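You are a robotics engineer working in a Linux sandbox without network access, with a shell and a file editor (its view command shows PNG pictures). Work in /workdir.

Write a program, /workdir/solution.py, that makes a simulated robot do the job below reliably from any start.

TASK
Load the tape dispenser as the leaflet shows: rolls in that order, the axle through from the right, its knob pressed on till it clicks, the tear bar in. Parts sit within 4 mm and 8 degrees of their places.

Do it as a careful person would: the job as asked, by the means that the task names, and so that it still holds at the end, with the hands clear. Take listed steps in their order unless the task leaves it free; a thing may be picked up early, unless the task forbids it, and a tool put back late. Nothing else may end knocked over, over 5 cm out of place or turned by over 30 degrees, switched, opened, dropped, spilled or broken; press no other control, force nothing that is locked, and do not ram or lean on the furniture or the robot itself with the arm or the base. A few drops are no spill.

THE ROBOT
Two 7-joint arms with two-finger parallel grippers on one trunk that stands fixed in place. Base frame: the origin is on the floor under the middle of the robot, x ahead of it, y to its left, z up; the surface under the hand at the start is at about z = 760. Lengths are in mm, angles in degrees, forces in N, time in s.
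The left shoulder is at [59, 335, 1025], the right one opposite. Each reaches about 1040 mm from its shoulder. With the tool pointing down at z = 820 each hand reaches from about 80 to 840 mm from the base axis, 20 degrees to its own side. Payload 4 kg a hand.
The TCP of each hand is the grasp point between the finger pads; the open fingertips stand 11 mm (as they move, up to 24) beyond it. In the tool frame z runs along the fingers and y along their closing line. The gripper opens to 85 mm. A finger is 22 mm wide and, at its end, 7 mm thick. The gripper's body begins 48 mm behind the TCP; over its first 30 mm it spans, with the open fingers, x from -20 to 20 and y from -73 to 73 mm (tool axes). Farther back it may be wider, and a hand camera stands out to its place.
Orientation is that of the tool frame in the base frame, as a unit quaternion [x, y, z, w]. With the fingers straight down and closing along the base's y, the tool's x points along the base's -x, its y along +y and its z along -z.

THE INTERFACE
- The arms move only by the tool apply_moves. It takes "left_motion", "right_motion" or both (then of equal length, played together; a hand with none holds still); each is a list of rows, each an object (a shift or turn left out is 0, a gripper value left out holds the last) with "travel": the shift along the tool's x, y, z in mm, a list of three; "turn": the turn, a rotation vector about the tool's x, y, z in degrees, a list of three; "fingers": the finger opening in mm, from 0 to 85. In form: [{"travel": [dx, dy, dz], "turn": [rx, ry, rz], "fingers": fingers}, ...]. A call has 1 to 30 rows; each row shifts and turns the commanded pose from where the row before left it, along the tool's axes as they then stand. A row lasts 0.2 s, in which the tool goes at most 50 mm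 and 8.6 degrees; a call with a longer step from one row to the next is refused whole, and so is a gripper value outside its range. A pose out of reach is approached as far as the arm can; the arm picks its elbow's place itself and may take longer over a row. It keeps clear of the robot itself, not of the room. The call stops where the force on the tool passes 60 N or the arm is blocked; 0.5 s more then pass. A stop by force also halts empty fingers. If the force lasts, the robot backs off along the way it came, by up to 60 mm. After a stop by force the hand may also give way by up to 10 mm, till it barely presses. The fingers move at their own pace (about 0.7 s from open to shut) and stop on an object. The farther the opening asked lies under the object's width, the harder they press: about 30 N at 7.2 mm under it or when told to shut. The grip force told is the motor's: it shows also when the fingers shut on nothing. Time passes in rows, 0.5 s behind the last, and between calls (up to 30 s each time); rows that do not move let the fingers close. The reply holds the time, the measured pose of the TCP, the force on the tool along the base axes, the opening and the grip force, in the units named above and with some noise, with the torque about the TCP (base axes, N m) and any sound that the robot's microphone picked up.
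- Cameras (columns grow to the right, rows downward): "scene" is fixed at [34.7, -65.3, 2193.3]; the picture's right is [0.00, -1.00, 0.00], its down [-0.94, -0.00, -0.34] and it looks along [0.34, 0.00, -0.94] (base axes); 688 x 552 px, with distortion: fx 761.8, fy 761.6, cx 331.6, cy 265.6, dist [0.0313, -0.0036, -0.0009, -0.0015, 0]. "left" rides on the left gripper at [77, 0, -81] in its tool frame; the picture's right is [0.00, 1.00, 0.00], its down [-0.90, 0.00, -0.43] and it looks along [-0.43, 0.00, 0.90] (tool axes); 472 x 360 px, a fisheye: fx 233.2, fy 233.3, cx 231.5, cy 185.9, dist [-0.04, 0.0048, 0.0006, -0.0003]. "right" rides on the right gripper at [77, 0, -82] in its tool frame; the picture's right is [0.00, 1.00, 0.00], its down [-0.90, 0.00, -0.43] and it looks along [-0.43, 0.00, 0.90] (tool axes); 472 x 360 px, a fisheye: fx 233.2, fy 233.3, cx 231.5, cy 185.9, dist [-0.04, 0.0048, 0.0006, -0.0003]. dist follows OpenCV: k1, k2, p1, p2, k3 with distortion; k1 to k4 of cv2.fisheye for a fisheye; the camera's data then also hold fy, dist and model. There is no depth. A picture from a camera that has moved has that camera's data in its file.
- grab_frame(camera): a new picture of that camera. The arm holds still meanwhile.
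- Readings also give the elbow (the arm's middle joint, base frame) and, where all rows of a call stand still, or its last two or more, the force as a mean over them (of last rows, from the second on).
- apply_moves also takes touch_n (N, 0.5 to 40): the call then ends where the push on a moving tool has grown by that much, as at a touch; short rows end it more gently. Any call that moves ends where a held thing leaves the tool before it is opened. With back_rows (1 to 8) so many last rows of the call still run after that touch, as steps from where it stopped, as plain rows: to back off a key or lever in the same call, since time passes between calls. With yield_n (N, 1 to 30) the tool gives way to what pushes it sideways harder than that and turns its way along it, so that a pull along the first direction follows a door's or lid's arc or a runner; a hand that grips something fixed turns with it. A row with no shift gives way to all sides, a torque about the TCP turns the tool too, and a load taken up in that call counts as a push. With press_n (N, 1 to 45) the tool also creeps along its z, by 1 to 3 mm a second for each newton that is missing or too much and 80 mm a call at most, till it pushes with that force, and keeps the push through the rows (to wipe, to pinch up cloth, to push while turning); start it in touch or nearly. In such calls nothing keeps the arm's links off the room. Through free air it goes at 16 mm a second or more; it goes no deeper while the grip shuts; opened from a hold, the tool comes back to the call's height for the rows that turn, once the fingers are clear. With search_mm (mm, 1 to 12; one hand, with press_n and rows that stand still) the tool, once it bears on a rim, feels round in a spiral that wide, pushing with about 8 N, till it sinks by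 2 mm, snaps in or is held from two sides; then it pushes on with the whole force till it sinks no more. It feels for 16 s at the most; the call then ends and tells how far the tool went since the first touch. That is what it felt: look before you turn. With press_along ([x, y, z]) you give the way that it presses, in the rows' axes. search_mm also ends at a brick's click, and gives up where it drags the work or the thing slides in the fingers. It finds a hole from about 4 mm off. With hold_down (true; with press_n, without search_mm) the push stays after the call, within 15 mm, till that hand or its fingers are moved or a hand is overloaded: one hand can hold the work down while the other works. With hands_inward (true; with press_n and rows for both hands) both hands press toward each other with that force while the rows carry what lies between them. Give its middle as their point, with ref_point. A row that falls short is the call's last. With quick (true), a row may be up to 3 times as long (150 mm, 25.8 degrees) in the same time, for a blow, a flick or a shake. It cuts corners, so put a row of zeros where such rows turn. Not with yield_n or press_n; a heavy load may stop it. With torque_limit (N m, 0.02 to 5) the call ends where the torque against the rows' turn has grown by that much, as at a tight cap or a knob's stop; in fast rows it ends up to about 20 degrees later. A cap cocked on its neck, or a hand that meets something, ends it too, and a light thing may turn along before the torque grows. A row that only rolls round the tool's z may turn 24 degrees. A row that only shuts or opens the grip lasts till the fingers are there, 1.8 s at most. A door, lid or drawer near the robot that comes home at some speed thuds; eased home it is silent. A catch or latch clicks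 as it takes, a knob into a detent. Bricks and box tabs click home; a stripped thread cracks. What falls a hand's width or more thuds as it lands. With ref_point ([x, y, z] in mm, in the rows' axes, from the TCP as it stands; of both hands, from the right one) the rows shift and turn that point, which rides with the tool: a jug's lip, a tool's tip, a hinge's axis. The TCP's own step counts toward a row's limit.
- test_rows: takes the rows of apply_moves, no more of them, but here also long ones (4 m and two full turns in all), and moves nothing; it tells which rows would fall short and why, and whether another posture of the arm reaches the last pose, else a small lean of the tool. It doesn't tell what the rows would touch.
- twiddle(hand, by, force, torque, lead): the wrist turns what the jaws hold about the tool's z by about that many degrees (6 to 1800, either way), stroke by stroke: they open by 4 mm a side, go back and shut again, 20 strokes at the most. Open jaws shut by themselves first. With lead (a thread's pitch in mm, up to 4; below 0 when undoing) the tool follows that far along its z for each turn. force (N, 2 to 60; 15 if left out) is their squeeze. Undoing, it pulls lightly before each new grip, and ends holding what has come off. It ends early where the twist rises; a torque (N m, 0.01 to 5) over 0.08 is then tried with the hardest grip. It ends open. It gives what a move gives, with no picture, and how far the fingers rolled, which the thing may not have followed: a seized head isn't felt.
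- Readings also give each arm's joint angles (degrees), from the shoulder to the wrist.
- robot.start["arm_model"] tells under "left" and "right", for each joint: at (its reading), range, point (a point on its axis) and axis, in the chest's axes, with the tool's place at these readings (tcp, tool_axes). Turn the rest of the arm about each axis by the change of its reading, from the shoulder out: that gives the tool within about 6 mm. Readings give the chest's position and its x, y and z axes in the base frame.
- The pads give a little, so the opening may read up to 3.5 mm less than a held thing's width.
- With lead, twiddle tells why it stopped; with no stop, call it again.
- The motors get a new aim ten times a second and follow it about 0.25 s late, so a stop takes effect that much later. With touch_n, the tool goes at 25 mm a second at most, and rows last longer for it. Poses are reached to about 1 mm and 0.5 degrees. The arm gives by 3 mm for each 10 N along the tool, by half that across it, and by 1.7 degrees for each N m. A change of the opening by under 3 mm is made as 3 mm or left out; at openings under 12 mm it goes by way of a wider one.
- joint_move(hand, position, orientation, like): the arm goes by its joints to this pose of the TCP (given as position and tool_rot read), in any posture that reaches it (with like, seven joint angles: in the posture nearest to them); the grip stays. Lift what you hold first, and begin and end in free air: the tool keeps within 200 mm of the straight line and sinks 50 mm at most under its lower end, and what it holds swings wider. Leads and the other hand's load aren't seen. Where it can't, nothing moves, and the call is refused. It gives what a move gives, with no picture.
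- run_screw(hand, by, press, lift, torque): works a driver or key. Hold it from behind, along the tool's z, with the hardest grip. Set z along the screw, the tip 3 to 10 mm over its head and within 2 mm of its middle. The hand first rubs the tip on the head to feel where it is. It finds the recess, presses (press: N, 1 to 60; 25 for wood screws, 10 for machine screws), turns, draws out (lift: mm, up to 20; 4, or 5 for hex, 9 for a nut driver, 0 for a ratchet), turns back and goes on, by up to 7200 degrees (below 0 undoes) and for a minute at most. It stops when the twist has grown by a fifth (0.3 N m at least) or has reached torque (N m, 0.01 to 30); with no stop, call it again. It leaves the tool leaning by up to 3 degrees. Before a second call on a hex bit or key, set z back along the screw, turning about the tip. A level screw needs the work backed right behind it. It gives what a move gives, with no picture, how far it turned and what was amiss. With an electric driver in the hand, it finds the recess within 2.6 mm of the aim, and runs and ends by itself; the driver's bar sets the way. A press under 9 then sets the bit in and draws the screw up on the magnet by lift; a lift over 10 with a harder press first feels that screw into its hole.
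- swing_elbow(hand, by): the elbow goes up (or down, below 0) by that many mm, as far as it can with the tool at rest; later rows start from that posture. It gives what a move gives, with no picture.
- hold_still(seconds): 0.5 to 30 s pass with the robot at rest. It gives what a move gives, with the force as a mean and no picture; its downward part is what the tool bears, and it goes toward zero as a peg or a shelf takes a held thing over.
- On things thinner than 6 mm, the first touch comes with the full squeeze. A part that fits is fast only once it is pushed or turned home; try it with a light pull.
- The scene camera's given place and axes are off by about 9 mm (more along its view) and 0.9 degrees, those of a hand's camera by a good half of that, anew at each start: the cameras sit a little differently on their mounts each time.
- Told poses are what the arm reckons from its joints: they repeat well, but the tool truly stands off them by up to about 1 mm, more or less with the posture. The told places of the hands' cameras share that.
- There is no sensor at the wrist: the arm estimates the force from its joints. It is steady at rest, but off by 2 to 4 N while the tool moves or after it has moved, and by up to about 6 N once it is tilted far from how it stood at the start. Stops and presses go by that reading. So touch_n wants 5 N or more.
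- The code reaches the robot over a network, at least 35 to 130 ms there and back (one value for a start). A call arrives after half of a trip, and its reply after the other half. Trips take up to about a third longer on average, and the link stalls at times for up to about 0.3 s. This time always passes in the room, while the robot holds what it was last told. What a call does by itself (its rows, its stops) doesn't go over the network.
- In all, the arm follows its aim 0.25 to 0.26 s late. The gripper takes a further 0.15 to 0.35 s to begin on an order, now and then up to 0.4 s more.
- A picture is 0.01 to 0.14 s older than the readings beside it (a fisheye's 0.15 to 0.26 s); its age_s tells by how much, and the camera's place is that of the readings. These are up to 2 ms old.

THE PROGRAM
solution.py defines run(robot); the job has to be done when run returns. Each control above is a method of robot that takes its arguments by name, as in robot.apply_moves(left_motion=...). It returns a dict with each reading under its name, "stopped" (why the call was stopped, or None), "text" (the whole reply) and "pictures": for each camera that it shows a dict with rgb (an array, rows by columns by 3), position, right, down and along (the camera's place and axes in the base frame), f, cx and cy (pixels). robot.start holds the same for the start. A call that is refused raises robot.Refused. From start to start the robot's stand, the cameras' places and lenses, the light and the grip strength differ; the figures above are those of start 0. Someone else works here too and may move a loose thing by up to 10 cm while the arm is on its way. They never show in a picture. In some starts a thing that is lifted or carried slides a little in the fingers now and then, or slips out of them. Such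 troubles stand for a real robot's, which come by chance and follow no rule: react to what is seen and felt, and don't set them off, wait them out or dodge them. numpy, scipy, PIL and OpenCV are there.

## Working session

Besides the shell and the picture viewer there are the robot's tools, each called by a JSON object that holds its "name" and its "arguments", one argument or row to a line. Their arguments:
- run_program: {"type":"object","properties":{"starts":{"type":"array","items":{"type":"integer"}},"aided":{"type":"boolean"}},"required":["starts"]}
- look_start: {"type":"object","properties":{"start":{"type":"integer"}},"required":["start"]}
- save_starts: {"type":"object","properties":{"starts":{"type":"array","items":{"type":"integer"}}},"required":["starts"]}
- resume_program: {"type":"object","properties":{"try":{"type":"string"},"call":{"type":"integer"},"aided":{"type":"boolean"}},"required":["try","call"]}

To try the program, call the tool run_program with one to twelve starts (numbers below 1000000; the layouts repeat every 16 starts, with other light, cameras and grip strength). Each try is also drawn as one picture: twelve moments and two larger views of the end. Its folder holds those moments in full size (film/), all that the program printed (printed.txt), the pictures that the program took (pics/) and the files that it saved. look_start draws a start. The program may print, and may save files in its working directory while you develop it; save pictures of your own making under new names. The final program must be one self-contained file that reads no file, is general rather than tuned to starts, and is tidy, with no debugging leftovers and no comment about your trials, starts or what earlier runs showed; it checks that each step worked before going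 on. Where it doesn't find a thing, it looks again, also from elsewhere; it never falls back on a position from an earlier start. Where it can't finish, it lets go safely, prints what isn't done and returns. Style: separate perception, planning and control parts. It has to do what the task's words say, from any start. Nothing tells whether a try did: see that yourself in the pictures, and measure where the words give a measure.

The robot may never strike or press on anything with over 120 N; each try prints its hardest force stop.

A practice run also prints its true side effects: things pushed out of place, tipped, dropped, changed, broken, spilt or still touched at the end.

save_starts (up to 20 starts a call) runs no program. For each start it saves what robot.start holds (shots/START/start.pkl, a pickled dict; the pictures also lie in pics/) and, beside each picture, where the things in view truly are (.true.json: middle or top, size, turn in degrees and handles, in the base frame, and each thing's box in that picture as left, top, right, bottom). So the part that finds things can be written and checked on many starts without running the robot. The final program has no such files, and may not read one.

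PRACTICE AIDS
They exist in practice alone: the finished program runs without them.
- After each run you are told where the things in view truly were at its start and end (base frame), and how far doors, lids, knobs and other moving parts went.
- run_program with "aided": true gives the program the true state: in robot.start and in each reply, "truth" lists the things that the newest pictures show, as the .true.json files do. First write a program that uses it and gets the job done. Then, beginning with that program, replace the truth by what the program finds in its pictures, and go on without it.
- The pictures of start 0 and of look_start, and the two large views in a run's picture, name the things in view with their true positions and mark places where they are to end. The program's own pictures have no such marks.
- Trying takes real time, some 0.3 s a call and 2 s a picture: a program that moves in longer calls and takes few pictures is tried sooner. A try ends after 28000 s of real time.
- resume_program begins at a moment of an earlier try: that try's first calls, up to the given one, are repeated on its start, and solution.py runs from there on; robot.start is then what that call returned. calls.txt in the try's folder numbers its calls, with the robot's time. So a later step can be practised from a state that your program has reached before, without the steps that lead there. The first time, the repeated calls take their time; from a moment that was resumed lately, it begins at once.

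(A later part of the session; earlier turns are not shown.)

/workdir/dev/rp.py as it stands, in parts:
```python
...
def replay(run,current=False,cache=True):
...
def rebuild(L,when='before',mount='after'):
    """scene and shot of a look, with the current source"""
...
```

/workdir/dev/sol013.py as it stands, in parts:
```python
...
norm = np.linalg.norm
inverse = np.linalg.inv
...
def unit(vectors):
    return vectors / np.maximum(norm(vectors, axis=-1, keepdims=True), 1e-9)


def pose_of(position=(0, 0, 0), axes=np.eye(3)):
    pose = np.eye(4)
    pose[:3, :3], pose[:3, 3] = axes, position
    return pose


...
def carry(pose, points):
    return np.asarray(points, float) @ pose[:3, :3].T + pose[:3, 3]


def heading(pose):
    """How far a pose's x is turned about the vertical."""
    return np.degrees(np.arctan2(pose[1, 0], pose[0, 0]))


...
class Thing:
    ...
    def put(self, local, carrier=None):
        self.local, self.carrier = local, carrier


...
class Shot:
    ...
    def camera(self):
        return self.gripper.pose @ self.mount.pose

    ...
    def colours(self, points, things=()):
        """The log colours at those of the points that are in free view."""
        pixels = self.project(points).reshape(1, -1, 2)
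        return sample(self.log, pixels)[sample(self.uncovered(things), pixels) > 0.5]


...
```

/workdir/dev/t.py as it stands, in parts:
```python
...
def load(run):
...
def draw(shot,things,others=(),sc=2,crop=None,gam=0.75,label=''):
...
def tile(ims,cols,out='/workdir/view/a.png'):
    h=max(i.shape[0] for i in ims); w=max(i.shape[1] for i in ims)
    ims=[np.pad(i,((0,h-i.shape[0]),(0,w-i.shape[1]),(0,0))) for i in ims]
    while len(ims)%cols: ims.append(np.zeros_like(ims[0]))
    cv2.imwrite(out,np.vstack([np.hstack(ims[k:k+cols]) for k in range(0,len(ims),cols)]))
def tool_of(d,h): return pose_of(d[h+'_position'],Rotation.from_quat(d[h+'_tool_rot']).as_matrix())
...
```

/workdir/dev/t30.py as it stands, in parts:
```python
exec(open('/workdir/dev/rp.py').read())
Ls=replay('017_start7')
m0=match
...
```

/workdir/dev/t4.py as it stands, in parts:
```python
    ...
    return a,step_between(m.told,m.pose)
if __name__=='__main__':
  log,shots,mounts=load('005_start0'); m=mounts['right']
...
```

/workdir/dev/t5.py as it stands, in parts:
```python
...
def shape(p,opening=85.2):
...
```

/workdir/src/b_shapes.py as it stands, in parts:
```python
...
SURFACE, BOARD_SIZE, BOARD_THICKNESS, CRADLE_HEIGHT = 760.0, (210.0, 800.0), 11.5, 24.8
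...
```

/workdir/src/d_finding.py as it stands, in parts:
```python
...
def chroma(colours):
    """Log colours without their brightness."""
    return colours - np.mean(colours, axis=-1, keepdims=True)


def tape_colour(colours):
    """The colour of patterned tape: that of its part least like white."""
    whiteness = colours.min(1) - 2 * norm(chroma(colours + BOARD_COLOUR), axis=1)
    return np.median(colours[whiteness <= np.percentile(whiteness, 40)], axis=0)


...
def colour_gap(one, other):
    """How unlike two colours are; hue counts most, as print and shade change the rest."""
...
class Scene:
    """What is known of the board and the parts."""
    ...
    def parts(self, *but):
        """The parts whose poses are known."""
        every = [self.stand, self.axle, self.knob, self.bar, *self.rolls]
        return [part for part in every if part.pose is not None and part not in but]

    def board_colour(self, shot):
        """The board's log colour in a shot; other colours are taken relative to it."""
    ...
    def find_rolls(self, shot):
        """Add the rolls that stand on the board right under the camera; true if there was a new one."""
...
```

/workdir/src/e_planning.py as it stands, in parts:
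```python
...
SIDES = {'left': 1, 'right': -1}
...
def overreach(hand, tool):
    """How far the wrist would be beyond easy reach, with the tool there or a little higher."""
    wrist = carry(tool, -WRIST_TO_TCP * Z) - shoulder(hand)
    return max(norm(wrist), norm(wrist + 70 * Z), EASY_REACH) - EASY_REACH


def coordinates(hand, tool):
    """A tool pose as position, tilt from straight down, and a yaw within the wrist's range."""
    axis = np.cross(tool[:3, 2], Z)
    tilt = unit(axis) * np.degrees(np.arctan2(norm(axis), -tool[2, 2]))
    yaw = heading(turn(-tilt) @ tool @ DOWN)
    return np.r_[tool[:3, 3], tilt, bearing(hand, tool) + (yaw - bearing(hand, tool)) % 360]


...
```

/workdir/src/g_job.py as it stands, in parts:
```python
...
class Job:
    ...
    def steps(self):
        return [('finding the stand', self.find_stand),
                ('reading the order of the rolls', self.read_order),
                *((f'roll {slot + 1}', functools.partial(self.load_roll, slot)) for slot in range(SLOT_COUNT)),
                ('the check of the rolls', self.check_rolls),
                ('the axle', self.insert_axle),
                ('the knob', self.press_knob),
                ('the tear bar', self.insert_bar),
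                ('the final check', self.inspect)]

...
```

View /workdir/view/a.png

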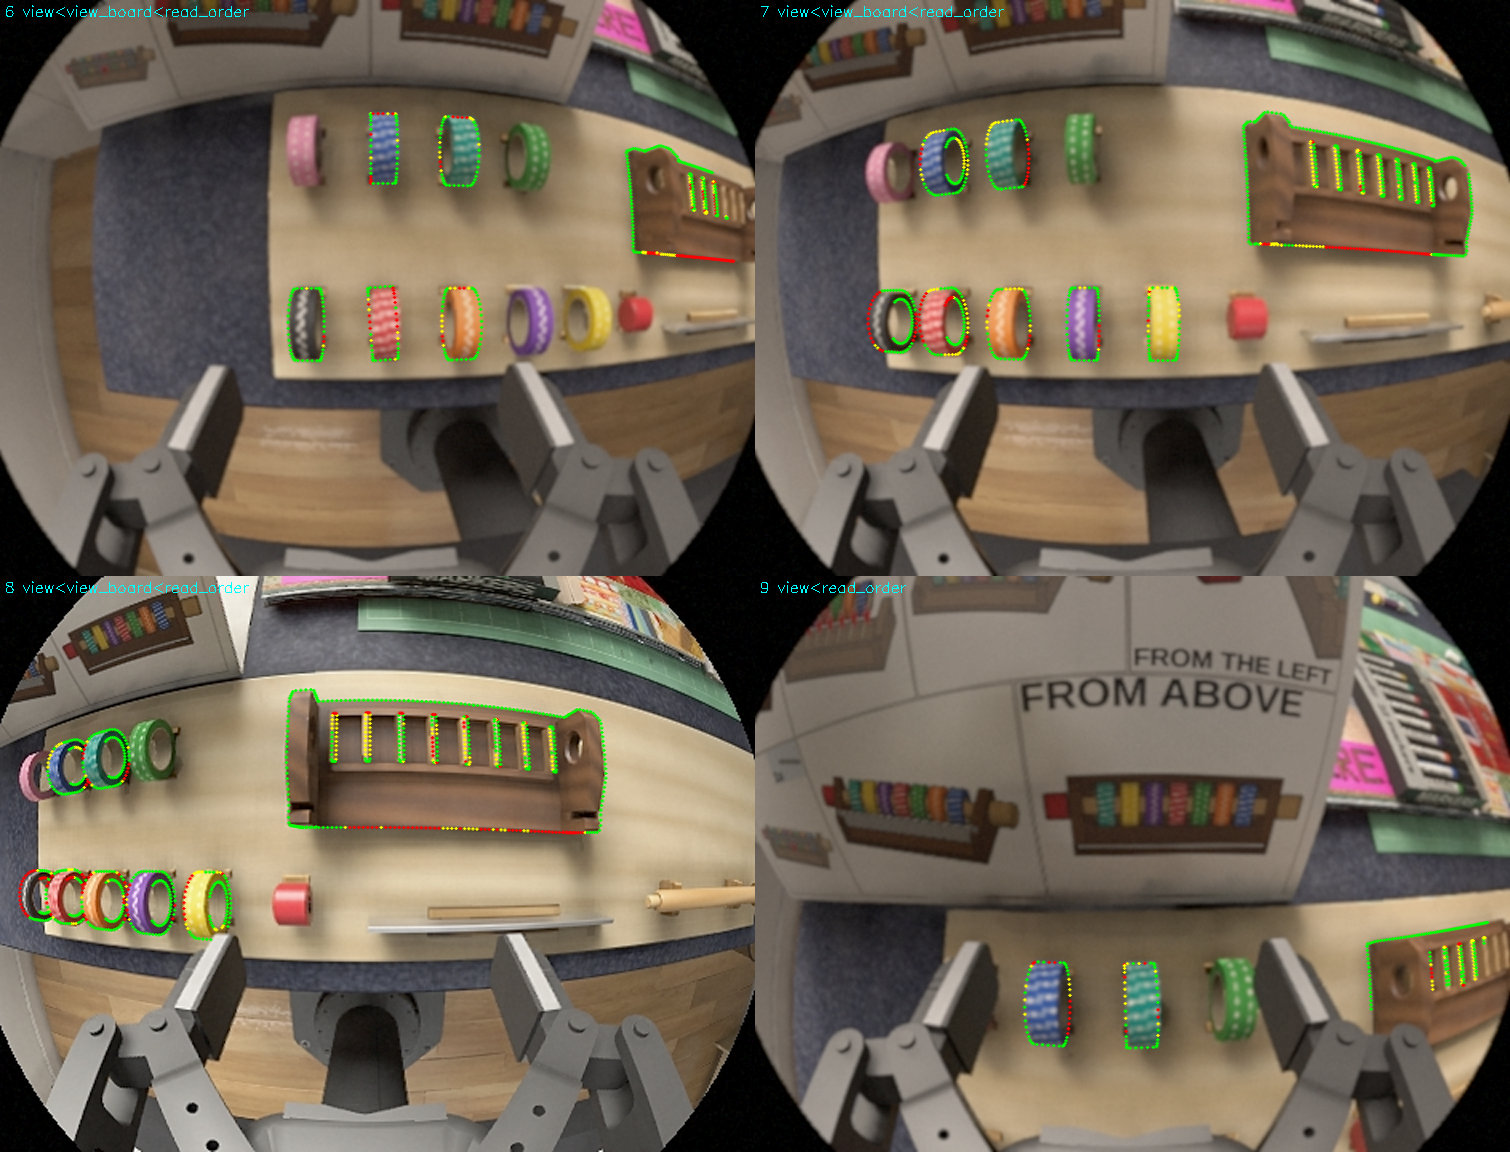

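```bash
cd /workdir && cat > dev/t31.py <<'E'
exec(open('/workdir/dev/rp.py').read())
Ls=replay('017_start7')
b0=blobs
def blobs(*a):
    r=b0(*a); print('blobs',[np.round(p[:2,3]).astype(int).tolist() for p in r]); return r
bf=Scene.best_fit
def best_fit(sc,part,shots,poses,spread,*a):
    q,p=bf(sc,part,shots,poses,spread,*a); print('   ',np.round(poses[0][:2,3]),np.round(part.colour,2),np.round(part.shape[0].tint,1),'%.2f'%q,np.round(p[:2,3]),'%.0f'%heading(p)); return q,p
Scene.best_fit=best_fit
for i in (6,7):
    L=Ls[i]; sc,s,by=rebuild(L); print(sc.board_colour(s)); sc.find_rolls(s)
E
python3 dev/t31.py
```

```text
[5.12 4.94 4.65]
blobs [[465, 138], [462, 88], [465, 49], [465, 191], [465, 241], [575, 138], [575, 241], [575, 191], [465, 291], [575, 288], [617, 214], [617, 261], [486, 104], [462, -85]]
    [465. 191.] [ 0.16 -0.25 -0.52] [ 3.6 -1.1 -4.3] 0.72 [464. 194.] -0
    [464. 194.] [ 0.05 -0.39 -0.8 ] [ 2.7 -0.9 -4.2] 0.70 [464. 194.] -0
    [465. 241.] [-0.06 -0.68 -0.49] [ 2.9 -4.5 -2.2] 0.59 [465. 243.] 4
    [465. 243.] [-0.05 -0.68 -0.47] [ 3.  -4.5 -2. ] 0.59 [465. 243.] 4
    [575. 241.] [-0.8  -0.44  0.28] [-3.2 -1.1  3. ] 0.58 [574. 242.] -1
    [574. 242.] [-0.91 -0.5   0.23] [-3.2 -1.1  2.8] 0.55 [574. 242.] -1
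    [575. 191.] [-0.93 -0.12  0.04] [-4.2  0.8  1.8] 0.58 [574. 194.] 1
    [574. 194.] [-1.05 -0.17 -0.01] [-4.1  0.8  1.6] 0.56 [574. 194.] 1
    [465. 291.] [-0.87 -0.84 -0.72] [-4.7 -4.2 -2. ] 0.86 [465. 290.] -0
    [465. 290.] [-1.06 -0.98 -0.79] [-4.6 -3.6 -1.1] 0.85 [465. 290.] -0
    [575. 288.] [-0.09 -0.39 -0.02] [ 0.8 -6.8  2.8] 0.43 [574. 289.] -1
    [574. 289.] [-0.07 -0.37  0.01] [ 1.  -6.7  3. ] 0.43 [574. 289.] -1
    [617. 214.] [-0.98 -0.98 -0.95] [-3.7 -3.7 -3.3] 0.24 [603. 223.] -4
    [617. 261.] [-0.9  -0.91 -0.89] [-3.7 -3.9 -3.5] 0.31 [615. 256.] -4
    [615. 256.] [-0.88 -0.91 -0.9 ] [-3.4 -3.9 -3.7] 0.31 [614. 256.] -4
[5.21 5.04 4.75]
blobs [[465, 146], [465, 41], [465, 96], [575, 146], [573, 272], [462, -245], [617, 212], [617, 125], [614, 180], [604, 298], [462, -114], [562, 178], [549, 304], [617, 256]]
    [465. 146.] [-0.54 -0.8   0.13] [-1.6 -3.4  2.9] 0.72 [464. 146.] -0
    [464. 146.] [-0.56 -0.84  0.08] [-1.6 -3.5  2.8] 0.72 [464. 146.] -0
    [465.  41.] [ 0.15 -0.83 -0.59] [ 2.9 -3.2 -1.7] 0.43 [456.  43.] 5
    [456.  43.] [ 0.11 -0.91 -0.62] [ 2.7 -3.3 -1.5] 0.43 [456.  43.] 5
    [465.  96.] [ 0.05  0.01 -0.85] [ 1.6  1.3 -4.2] 0.69 [464.  98.] -0
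    [464.  98.] [-0.01 -0.05 -0.89] [ 1.5  1.3 -4.3] 0.68 [464.  98.] -0
    [575. 146.] [-0.95 -0.23 -0.66] [-4.5  2.1 -1.8] 0.47 [574. 146.] -0
    [574. 146.] [-0.98 -0.25 -0.72] [-4.3  2.1 -2.1] 0.47 [574. 146.] -1
    [617. 212.] [-1.11 -1.09 -1.02] [-3.8 -3.6 -2.6] 0.20 [614. 222.] -1
    [617. 125.] [-0.92 -0.94 -0.92] [-3.5 -3.8 -3.5] 0.33 [619. 134.] -1
    [619. 134.] [-1.16 -1.08 -0.96] [-4.3 -3.3 -1.9] 0.31 [619. 134.] -1
    [614. 180.] [-1.06 -1.07 -1.08] [-3.2 -3.4 -3.5] 0.22 [602. 170.] 19
    [562. 178.] [-1.49 -1.39 -1.47] [-3.2 -2.4 -3.1] 0.44 [561. 179.] 4
    [561. 179.] [-1.47 -1.38 -1.46] [-3.1 -2.5 -3.1] 0.45 [561. 179.] 3
```

```bash
cd /workdir && cat > dev/t32.py <<'E'
exec(open('/workdir/dev/rp.py').read())
runs=[r for r in sorted(os.listdir('runs')) if r[:3] in('013','015','016','017')]
data=[]
for run in runs:
    try: Ls=replay(run)
    except Exception as e: print(run,'fail',repr(e)[:80]); continue
    looks=[L for L in Ls if 'read_order' in L['stack'] or 'survey' in L['stack']]
    print(run,len(looks),[L['stack'][:22] for L in looks[:1]],end='; ')
    data.append((run,[{k:v for k,v in L.items() if k!='events'} for L in looks[:8]]))
pickle.dump(data,open('dev/survey.pkl','wb'))
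E
time python3 dev/t32.py
```

```text
013_start16 4 ['view<view_board<read_o']; 013_start17 4 ['view<view_board<read_o']; 013_start18 4 ['view<view_board<read_o']; 013_start19 5 ['view<view_board<read_o']; 013_start20 4 ['view<view_board<read_o']; 013_start21 4 ['view<view_board<read_o']; 013_start22 4 ['view<view_board<read_o']; 013_start23 4 ['view<view_board<read_o']; 013_start24 4 ['view<view_board<read_o']; 013_start25 4 ['view<view_board<read_o']; 013_start26 4 ['view<view_board<read_o']; 013_start27 4 ['view<view_board<read_o']; 015_start0 fail FileNotFoundError(2, 'No such file or directory')
015_start1 fail FileNotFoundError(2, 'No such file or directory')
015_start2 fail FileNotFoundError(2, 'No such file or directory')
015_start3 fail FileNotFoundError(2, 'No such file or directory')
015_start4 fail FileNotFoundError(2, 'No such file or directory')
015_start5 fail FileNotFoundError(2, 'No such file or directory')
015_start6 fail FileNotFoundError(2, 'No such file or directory')
015_start7 fail FileNotFoundError(2, 'No such file or directory')
016_start1 0 []; 016_start2 0 []; 017_start0 4 ['view<view_board<read_o']; 017_start1 4 ['view<view_board<read_o']; 017_start2 4 ['view<view_board<read_o']; 017_start3 4 ['view<view_board<read_o']; 017_start4 4 ['view<view_board<read_o']; 017_start5 4 ['view<view_board<read_o']; 017_start6 4 ['view<view_board<read_o']; 017_start7 53 ['view<view_board<read_o']; 
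real	0m7.497s
user	0m6.640s
sys	0m0.806s
```

```bash
cd /workdir && cat > dev/t33.py <<'E'
exec(open('/workdir/dev/rp.py').read())
data=pickle.load(open('dev/survey.pkl','rb'))
NAMES={'yellow':(-62,178),'purple':(-62,226),'orange':(-62,274),'red':(-62,322),'black':(-62,370),'green':(48,226),'teal':(48,274),'blue':(48,322),'pink':(48,370)}
def name_of(sc,p):
    l=carry(inverse(sc.board.pose),p)[:2]
    n=min(NAMES,key=lambda n:norm(l-NAMES[n])); return n if norm(l-NAMES[n])<7 else 'false'
if __name__=='__main__':
    bf=Scene.best_fit; res={}; ims=[]
    def best_fit(sc,part,shots,poses,spread,*a):
        q,p=bf(sc,part,shots,poses,spread,*a)
        if spread[0]==3 and part.name=='roll':
            n=name_of(sc,p[:3,3]); res.setdefault(n,[]).append(q)
            if q<0.52 and n!='false' or n=='false' and q>0.42:
                part.put(p); ims.append((n,q,draw(shots[0],[part],sc=3,crop=(170,220),label=f'{n} {q:.2f}')))
        return q,p
    Scene.best_fit=best_fit
    for run,Ls in data:
        sc=None
        for L in Ls[:3]:
            if 'view_board' not in L['stack']: continue
            s0,s,by=rebuild(L); sc=sc or s0; sc.find_rolls(s)
    for n,v in res.items(): print(n,len(v),np.round(np.percentile(v,[0,10,50,90,100]),2))
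    tile([i[2] for i in sorted(ims,key=lambda i:i[:2])][:45],9)
E
time python3 dev/t33.py
```

```text
teal 20 [0.56 0.7  0.76 0.79 0.8 ]
orange 20 [0.7  0.73 0.78 0.82 0.84]
blue 20 [0.55 0.66 0.71 0.82 0.83]
black 19 [0.85 0.89 0.92 0.95 0.96]
red 20 [0.58 0.6  0.66 0.72 0.74]
pink 19 [0.32 0.37 0.47 0.56 0.63]
false 90 [0.26 0.32 0.42 0.48 0.93]
purple 20 [0.72 0.76 0.8  0.84 0.87]
yellow 20 [0.54 0.66 0.74 0.81 0.85]
green 20 [0.47 0.56 0.67 0.77 0.82]
real	0m51.688s
user	0m46.341s
sys	0m5.633s
```

View /workdir/view/a.png

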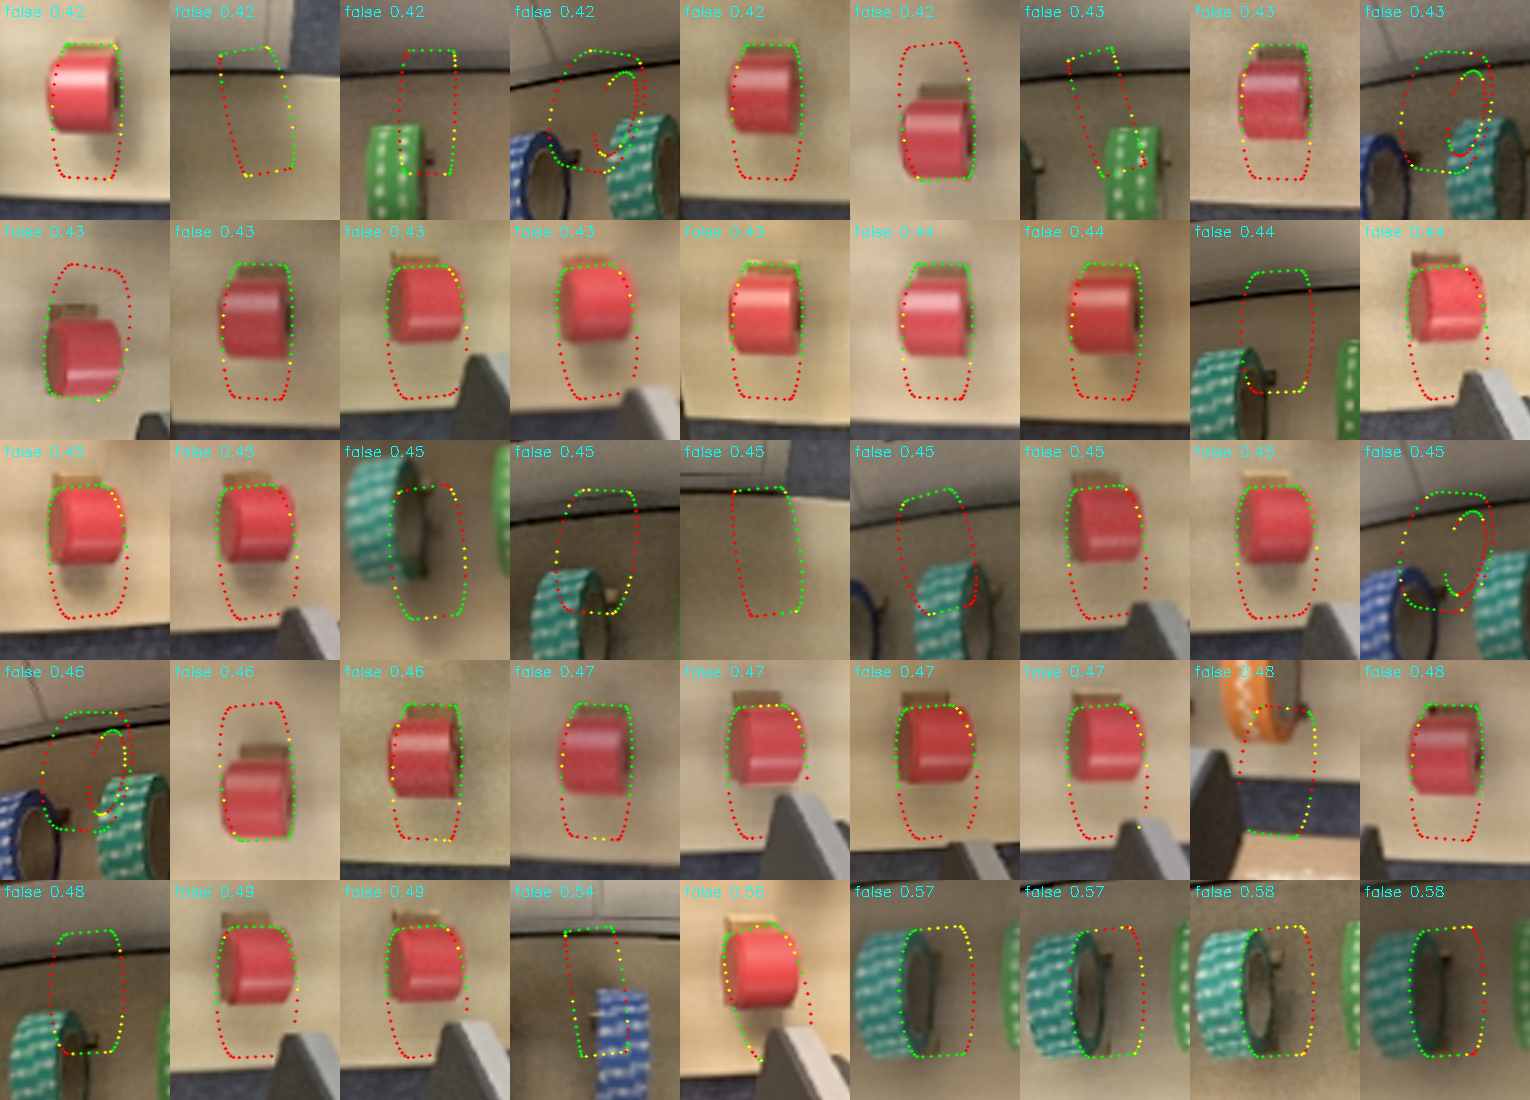

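```bash
cd /workdir && cat > dev/t34.py <<'E'
__name__='x'
exec(open('/workdir/dev/t33.py').read())
bf=Scene.best_fit; C=[]
def best_fit(sc,part,shots,poses,spread,*a):
    q,p=bf(sc,part,shots,poses,spread,*a)
    if spread[0]==3 and part.name=='roll':
        shot=shots[0]; b=sc.board_colour(shot); segs=[]
        for a0,a1 in ((25,55),(55,90),(90,125),(125,155)):
            for ys in ((-6,-4,-2,0),(0,2,4,6)):
                A,Ys=np.meshgrid(np.radians(np.arange(a0,a1+1,4)),ys)
                rad=np.stack([np.cos(A),0*A,np.sin(A)],-1).reshape(-1,3)
                pts=carry(p,rad*22.5+Ys.reshape(-1,1)*Y); vis=np.sum(unit(shot.camera[:3,3]-pts)*(rad@p[:3,:3].T),1)>0.2
                c=shot.colours(pts[vis]) if vis.any() else []
                segs.append(c-b if len(c) else np.zeros((0,3)))
        inner=np.all(np.abs(carry(inverse(sc.board.pose),p[:3,3])[:2])<np.divide(BOARD_SIZE,2)-15); free=all(norm(p[:3,3]-o.place)>22 for o in sc.parts())
        C.append(dict(run=run,n=name_of(sc,p[:3,3]),q=q,colour=part.colour,segs=segs,ok=inner and free,at=carry(inverse(sc.board.pose),p[:3,3])))
    return q,p
Scene.best_fit=best_fit
for run,Ls in data:
    sc=None
    for L in Ls[:3]:
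        if 'view_board' not in L['stack']: continue
        s0,s,by=rebuild(L); sc=sc or s0; sc.find_rolls(s)
pickle.dump(C,open('dev/cands.pkl','wb'))
E
python3 dev/t34.py; cat > dev/t35.py <<'E'
exec(open('/workdir/dev/t.py').read())
C=pickle.load(open('dev/cands.pkl','rb'))
R={}
for c in C:
    n=c['n']
    if n=='false': n='knob' if norm(c['at'][:2]-(-61,120))<20 else 'false' if c['ok'] else 'false-out'
    S=c['segs']; quarters=[np.vstack(S[i:i+2]) for i in (0,2,4,6)]
    g=max(colour_gap(tape_colour(s),c['colour']) for s in quarters if len(s)>8)
    g8=max(colour_gap(tape_colour(s),c['colour']) for s in S if len(s)>8)
    R.setdefault(n,[]).append((c['q'],g,g8,norm(chroma(c['colour']))))
for n,v in R.items(): print('%10s'%n,len(v),*[np.round(np.percentile(np.array(v)[:,k],[0,50,100]),2) for k in range(4)])
print(np.round(sorted(R['false']),2))
E
python3 dev/t35.py
```

```text
      teal 20 [0.56 0.76 0.8 ] [0.05 0.11 0.23] [0.05 0.12 0.25] [0.76 0.85 0.96]
    orange 20 [0.7  0.78 0.84] [0.03 0.08 0.17] [0.04 0.08 0.18] [0.57 0.74 0.79]
      blue 20 [0.55 0.71 0.83] [0.07 0.11 0.17] [0.07 0.12 0.21] [0.75 0.84 0.88]
     black 19 [0.85 0.92 0.96] [0.12 0.25 0.44] [0.35 0.47 0.61] [0.19 0.24 0.28]
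       red 20 [0.58 0.66 0.74] [0.05 0.09 0.13] [0.05 0.1  0.18] [0.45 0.53 0.61]
      pink 19 [0.32 0.47 0.63] [0.03 0.1  0.48] [0.06 0.13 0.53] [0.28 0.3  0.32]
     false 40 [0.27 0.39 0.93] [0.08 0.39 1.68] [0.09 0.54 1.7 ] [0.   0.08 0.35]
      knob 39 [0.26 0.43 0.56] [0.02 0.67 0.72] [0.02 0.68 0.72] [0.66 0.73 0.8 ]
    purple 20 [0.72 0.8  0.87] [0.05 0.13 0.2 ] [0.08 0.19 0.26] [0.67 0.73 0.76]
    yellow 20 [0.54 0.74 0.85] [0.03 0.05 0.28] [0.03 0.06 0.28] [0.7  0.82 0.94]
     green 20 [0.47 0.67 0.82] [0.06 0.12 0.17] [0.09 0.14 0.26] [0.48 0.53 0.59]
 false-out 11 [0.31 0.45 0.58] [0.12 0.49 1.32] [0.27 0.98 1.34] [0.04 0.14 0.62]
[[0.27 0.54 0.55 0.08]
 [0.28 0.29 0.34 0.16]
 [0.3  0.13 0.18 0.13]
 [0.3  0.09 0.11 0.02]
 [0.31 0.41 0.39 0.02]
 [0.31 0.08 0.09 0.08]
 [0.32 0.77 0.98 0.  ]
 [0.32 0.23 0.23 0.11]
 [0.32 0.62 0.6  0.12]
 [0.33 0.27 0.29 0.05]
 [0.34 0.3  0.32 0.12]
 [0.34 0.27 0.27 0.13]
 [0.35 0.15 0.17 0.05]
 [0.35 0.29 0.3  0.12]
 [0.36 0.5  0.72 0.13]
 [0.36 0.15 0.14 0.08]
 [0.36 0.34 0.32 0.12]
 [0.37 1.12 1.34 0.12]
 [0.37 0.82 1.22 0.06]
 [0.38 0.74 0.74 0.3 ]
 [0.4  0.3  0.41 0.07]
 [0.4  0.37 0.37 0.02]
 [0.41 0.28 0.62 0.12]
 [0.41 0.77 0.79 0.35]
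 [0.42 0.43 0.44 0.17]
 [0.42 1.02 1.21 0.14]
 [0.42 0.28 0.29 0.05]
 [0.42 0.55 0.68 0.07]
 [0.42 0.3  0.9  0.13]
 [0.43 0.92 0.96 0.07]
 [0.43 0.28 0.28 0.01]
 [0.44 0.5  0.64 0.08]
 [0.45 1.45 1.52 0.03]
 [0.45 0.2  0.21 0.01]
 [0.45 1.11 1.11 0.18]
 [0.45 1.55 1.6  0.05]
 [0.46 0.67 1.1  0.05]
 [0.48 0.89 1.12 0.06]
 [0.54 1.68 1.7  0.03]
 [0.93 0.33 0.54 0.24]]
```

```bash
cd /workdir && cat > dev/t35.py <<'E'
exec(open('/workdir/dev/t.py').read())
C=pickle.load(open('dev/cands.pkl','rb'))
R={}
for c in C:
    n=c['n']
    if n=='false': n='knob' if norm(c['at'][:2]-(-61,120))<20 else 'false' if c['ok'] else 'false-out'
    S=c['segs']; quarters=[np.vstack(S[i:i+2]) for i in (0,2,4,6)]
    gs=[colour_gap(tape_colour(s),c['colour']) if len(s)>8 else np.nan for s in quarters]
    if (n=='knob' and np.nanmax(gs)<0.6) or (n in('pink','yellow') and np.nanmax(gs)>0.2) or (n not in('knob','false','false-out') and np.isnan(gs).any()): print(n,c['run'],round(c['q'],2),np.round(gs,2),[len(s) for s in quarters])
E
python3 dev/t35.py | awk '{c[$1]++; if (c[$1]<9) print}'
```

```text
knob 013_start18 0.47 [0.02 0.01  nan  nan] [64, 66, 8, 7]
pink 013_start19 0.44 [0.21 0.22 0.07 0.18] [40, 72, 72, 64]
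knob 013_start19 0.56 [0.06 0.01 0.42  nan] [64, 72, 15, 0]
yellow 013_start19 0.54 [0.28 0.24 0.04 0.09] [64, 72, 72, 56]
pink 013_start22 0.45 [0.2  0.12 0.06 0.08] [40, 72, 72, 64]
pink 017_start0 0.35 [0.48 0.02 0.07 0.03] [40, 72, 72, 64]
```

```bash
cd /workdir && python3 - <<'E'
exec(open('/workdir/dev/t.py').read())
ims=[]
for k in (0,1,2,3,4,5):
    st=pickle.load(open(f'shots/{k}/start.pkl','rb')); p=st['pictures']['scene']; im=p['rgb'][:,:,::-1].copy()
    R=np.array([p['right'],p['down'],p['along']])
    for P in ((400,330,1000),(400,-330,1000),(350,500,1000),(350,-500,1000),(350,500,0),(350,-500,0),(350,700,0),(350,-700,0)):
        l=R@(np.array(P)-p['position']); cv2.circle(im,(int(p['cx']+p['f']*l[0]/l[2]),int(p['cy']+p['f']*l[1]/l[2])),4,(0,0,255) if P[2] else (0,255,0),-1)
    ims.append(cv2.resize(im,None,fx=.75,fy=.75))
tile(ims,3)
st,calls=pickle.load(open('runs/017_start1/rec.pkl','rb'))
for i,(n,a,r) in enumerate(calls):
    if isinstance(r,str):
        for n,a,r in calls[i-4:i]: print(n,{h:(r[h+'_position'],np.round(r[h+'_joint angles']).tolist()) for h in SIDES if h+'_position' in r}, r['text'][:300])
        break
E
```

```text
apply_moves {'left': ([400.4, 330.5, 999.1], [-28.0, 10.0, -32.0, 107.0, 6.0, 65.0, 84.0]), 'right': ([568.8, -39.5, 878.8], [54.0, 53.0, 52.0, 71.0, -41.0, 75.0, -92.0])} t: 133.8
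left_position: [400.4, 330.5, 999.1]
left_tool_rot: [0.709, -0.705, 0.0, 0.0]
left_wrist_force: [0.6, 1.3, 0.4]
left_torque: [-0.34, -0.16, 0.04]
left_width: 38.2
left_grip_force: 0.1
left_joint angles: [-28.3, 9.8, -32.4, 106.6, 5.8, 65.3, 83.5]
left_elbow: [117.2, 368.0, 1440.0]
right_pos
grab_frame {} taken
apply_moves {'left': ([400.3, 330.6, 999.2], [-28.0, 10.0, -32.0, 107.0, 6.0, 65.0, 84.0]), 'right': ([465.7, 207.7, 889.8], [73.0, 61.0, 53.0, 50.0, -41.0, 80.0, -123.0])} t: 136.5
left_position: [400.3, 330.6, 999.2]
left_tool_rot: [0.709, -0.705, 0.0, 0.0]
left_wrist_force: [0.7, 0.6, 2.1]
left_torque: [-0.16, -0.17, -0.06]
left_width: 38.2
left_grip_force: 0.1
left_joint angles: [-28.3, 9.8, -32.4, 106.6, 5.8, 65.2, 83.5]
left_elbow: [117.2, 368.0, 1440.0]
right_po
apply_moves {'left': ([400.4, 330.5, 999.2], [-28.0, 10.0, -32.0, 107.0, 6.0, 65.0, 84.0]), 'right': ([468.7, 206.7, 1005.9], [67.0, 57.0, 54.0, 31.0, -40.0, 97.0, -128.0])} t: 137.9
left_position: [400.4, 330.5, 999.2]
left_tool_rot: [0.709, -0.705, 0.0, 0.0]
left_wrist_force: [0.4, 0.4, 2.2]
left_torque: [-0.14, -0.23, -0.05]
left_width: 38.2
left_grip_force: 0.1
left_joint angles: [-28.3, 9.8, -32.4, 106.6, 5.8, 65.2, 83.5]
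left_elbow: [117.2, 368.0, 1440.0]
right_po
```

View /workdir/view/a.png

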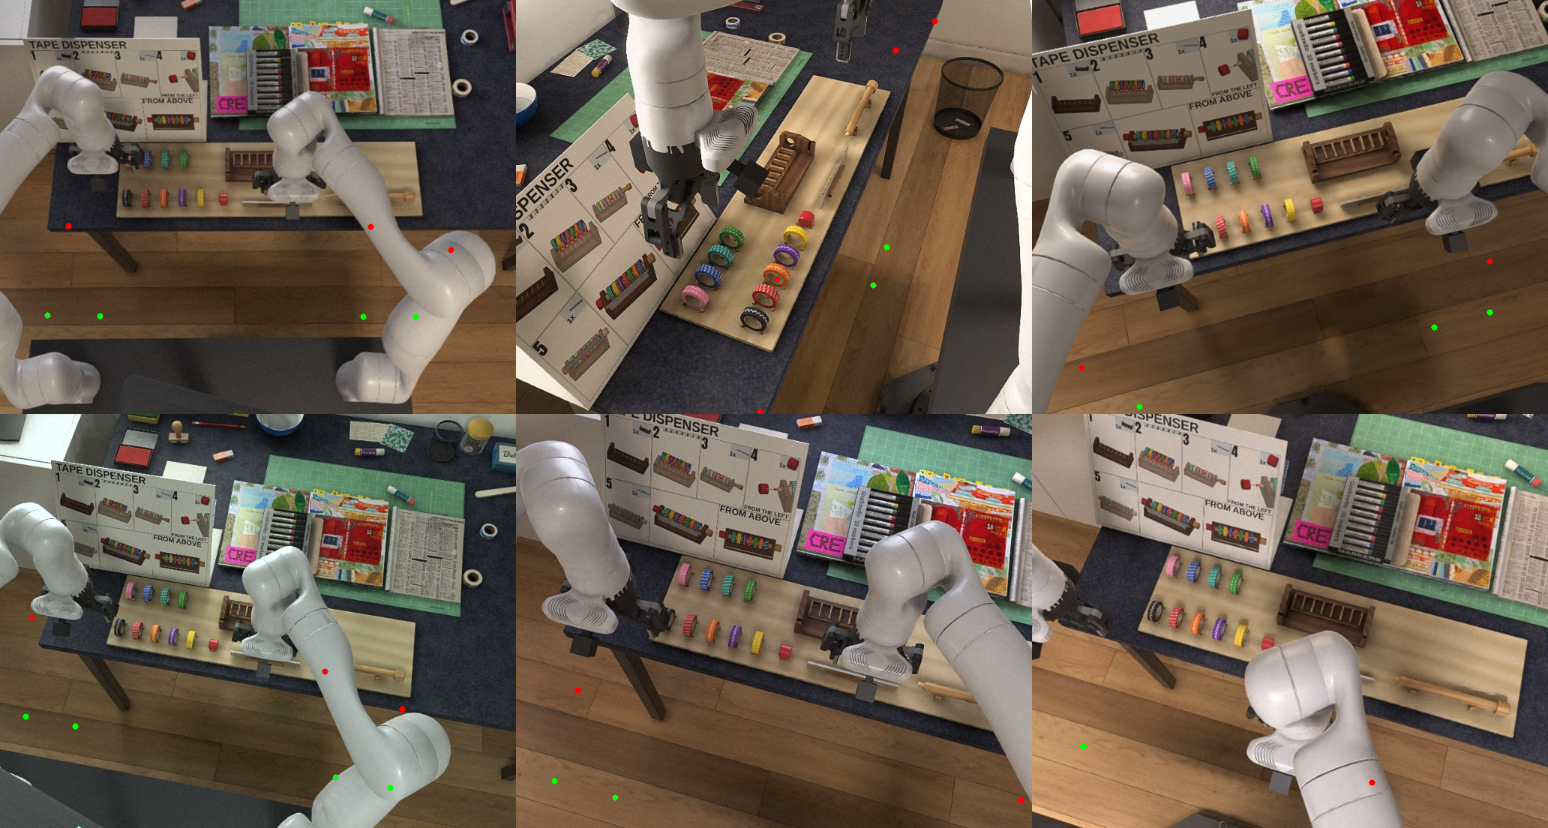

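```bash
cd /workdir && cat runs/017_start5/printed.txt | cut -c1-150; grep -n -B3 -A2 'refused' runs/017_start5/trace.txt | cut -c1-230 | head -24; python3 - <<'E'
exec(open('/workdir/dev/t.py').read())
st,calls=pickle.load(open('runs/017_start5/rec.pkl','rb'))
for i,(n,a,r) in enumerate(calls):
    if isinstance(r,str):
        h=a['hand']; g=pose_of(a['position'],Rotation.from_quat(a['orientation']).as_matrix()); p=calls[i-2][2]
        print(i,h,np.round(coordinates(h,g)),'over',round(overreach(h,g)),'was',np.round(coordinates(h,tool_of(p,h))),np.round(p[h+'_joint angles']),{k:p[k+'_position'] for k in SIDES if k!=h})
E
grep -n -B3 -A4 'tear bar is not' runs/017_start4/trace.txt | cut -c1-230
```

```text
roll 3: DROPPED at row 2
roll 4: DROPPED at row 0
roll 6: DROPPED at row 6
the knob: DROPPED at row 6
the knob: joint_move was refused: it found no way there; nothing moved
the knob: joint_move was refused: it found no way there; nothing moved
the knob: joint_move was refused: it found no way there; nothing moved
the knob: joint_move was refused: it found no way there; nothing moved
The dispenser is loaded.
57-56 #203 408s r view_board<recover<pick<pick<fetch<press_knob | knob 0.77 [767, -46, 783]
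58-57 #205 412s r examine<recover<pick<pick<fetch<press_knob | 
59-58 #207 415s r examine<recover<pick<pick<fetch<press_knob | knob 0.65 [766, -46, 784]
60:59 #210 428s l aim_at<pick<pick<fetch<press_knob | knob 0.75 [0.3, 0.7, 3.8] | #212 8  l:d[-0.2, 0.0, -1.4] F[1, 0, 0] | "joint_move was refused: it found no way there; nothing moved" | "joint_move was refused: it found no way 
61-60 #233 473s l aim_at<pick<pick<fetch<press_knob | knob 0.78 [-0.1, 1.0, 2.4] | #235 8  l:d[0.6, -0.2, -0.5] F[0, 1, 1]
62-61 #238 482s l look_at_held<hover<press_knob | stand 0.85 [0.1, -0.2, 0.3]
215 left [712. -91. 960.  -0. -26.   0. 270.] over 27 was [759. -40. 870. -11.  -9.   0.   6.] [ 26.  79. -70.   1.  64.  87. 146.] {'right': [399.6, -329.3, 999.3]}
218 left [712. -91. 960.  -0. -26.   0. 270.] over 27 was [759. -40. 870. -11.  -9.   0.   7.] [ 25.  79. -68.   4.  62.  86. 145.] {'right': [399.8, -329.3, 999.3]}
221 left [614. -59. 960.  -0.   0.   0. 269.] over 50 was [ 737. -146.  893.  -37.  -11.    0.    4.] [ 10.  79. -80.  38.  57.  59. 134.] {'right': [399.8, -329.4, 999.3]}
224 left [712. -91. 960.  -0. -26.   0. 270.] over 27 was [759. -40. 869. -11.  -9.   0.   7.] [ 24.  79. -67.   4.  61.  86. 145.] {'right': [399.9, -329.2, 999.3]}
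62-61 #202 368s l look_at_held<hover<press_knob | stand 0.81 [1.0, -0.8, 0.2] | #205 20  snapl:d[2.4, -2.4, -0.7] F[-5, 18, 3] r:d[1.7, 1.9, -0.1] F[0, -17, 1] | #206 1  l:d[-2.1, 0.4, 0.6] F[-1, 1, 0] r:d[-1.5, 0.1, -0.2] F[0, -1
63-62 #209 380s l astray<confirm<press_knob | stand 0.89 [0.2, -0.2, -0.2] | knob 0.59 [0.8]
64-63 #212 386s r view_board<hunt<pick<pick<fetch<insert_bar | tear bar 0.56 [601, -80, 784]
65:64 #214 390s r aim_at<pick<pick<fetch<insert_bar | tear bar 0.29 [-1.7, 1.1, 0.5] | "the tear bar: the tear bar is not where it was"
66-65 #216 393s r view_board<recover<pick<pick<fetch<insert_bar | tear bar 0.51 [601, -101, 784]
67-66 #218 400s r aim_at<pick<pick<fetch<insert_bar | tear bar 0.63 [2.1, 0.1, 0.4] | #220 8  r:d[-0.5, 0.2, 0.5] F[-2, 0, 0]
68-67 #223 407s r look_at_held<hover<insert_bar | tear bar 0.69 [0.2, -0.9, 0.4] | stand 0.67 [-1.0, 0.4, 0.1]
69-68 #225 408s r look_at_held<hover<insert_bar | tear bar 0.70 [0.0, 0.1, 0.0] | stand 0.69 [-0.2, 0.3, 0.1] | #226 7  r:d[0.5, -0.2, 1.9] F[-3, -2, 3]
```

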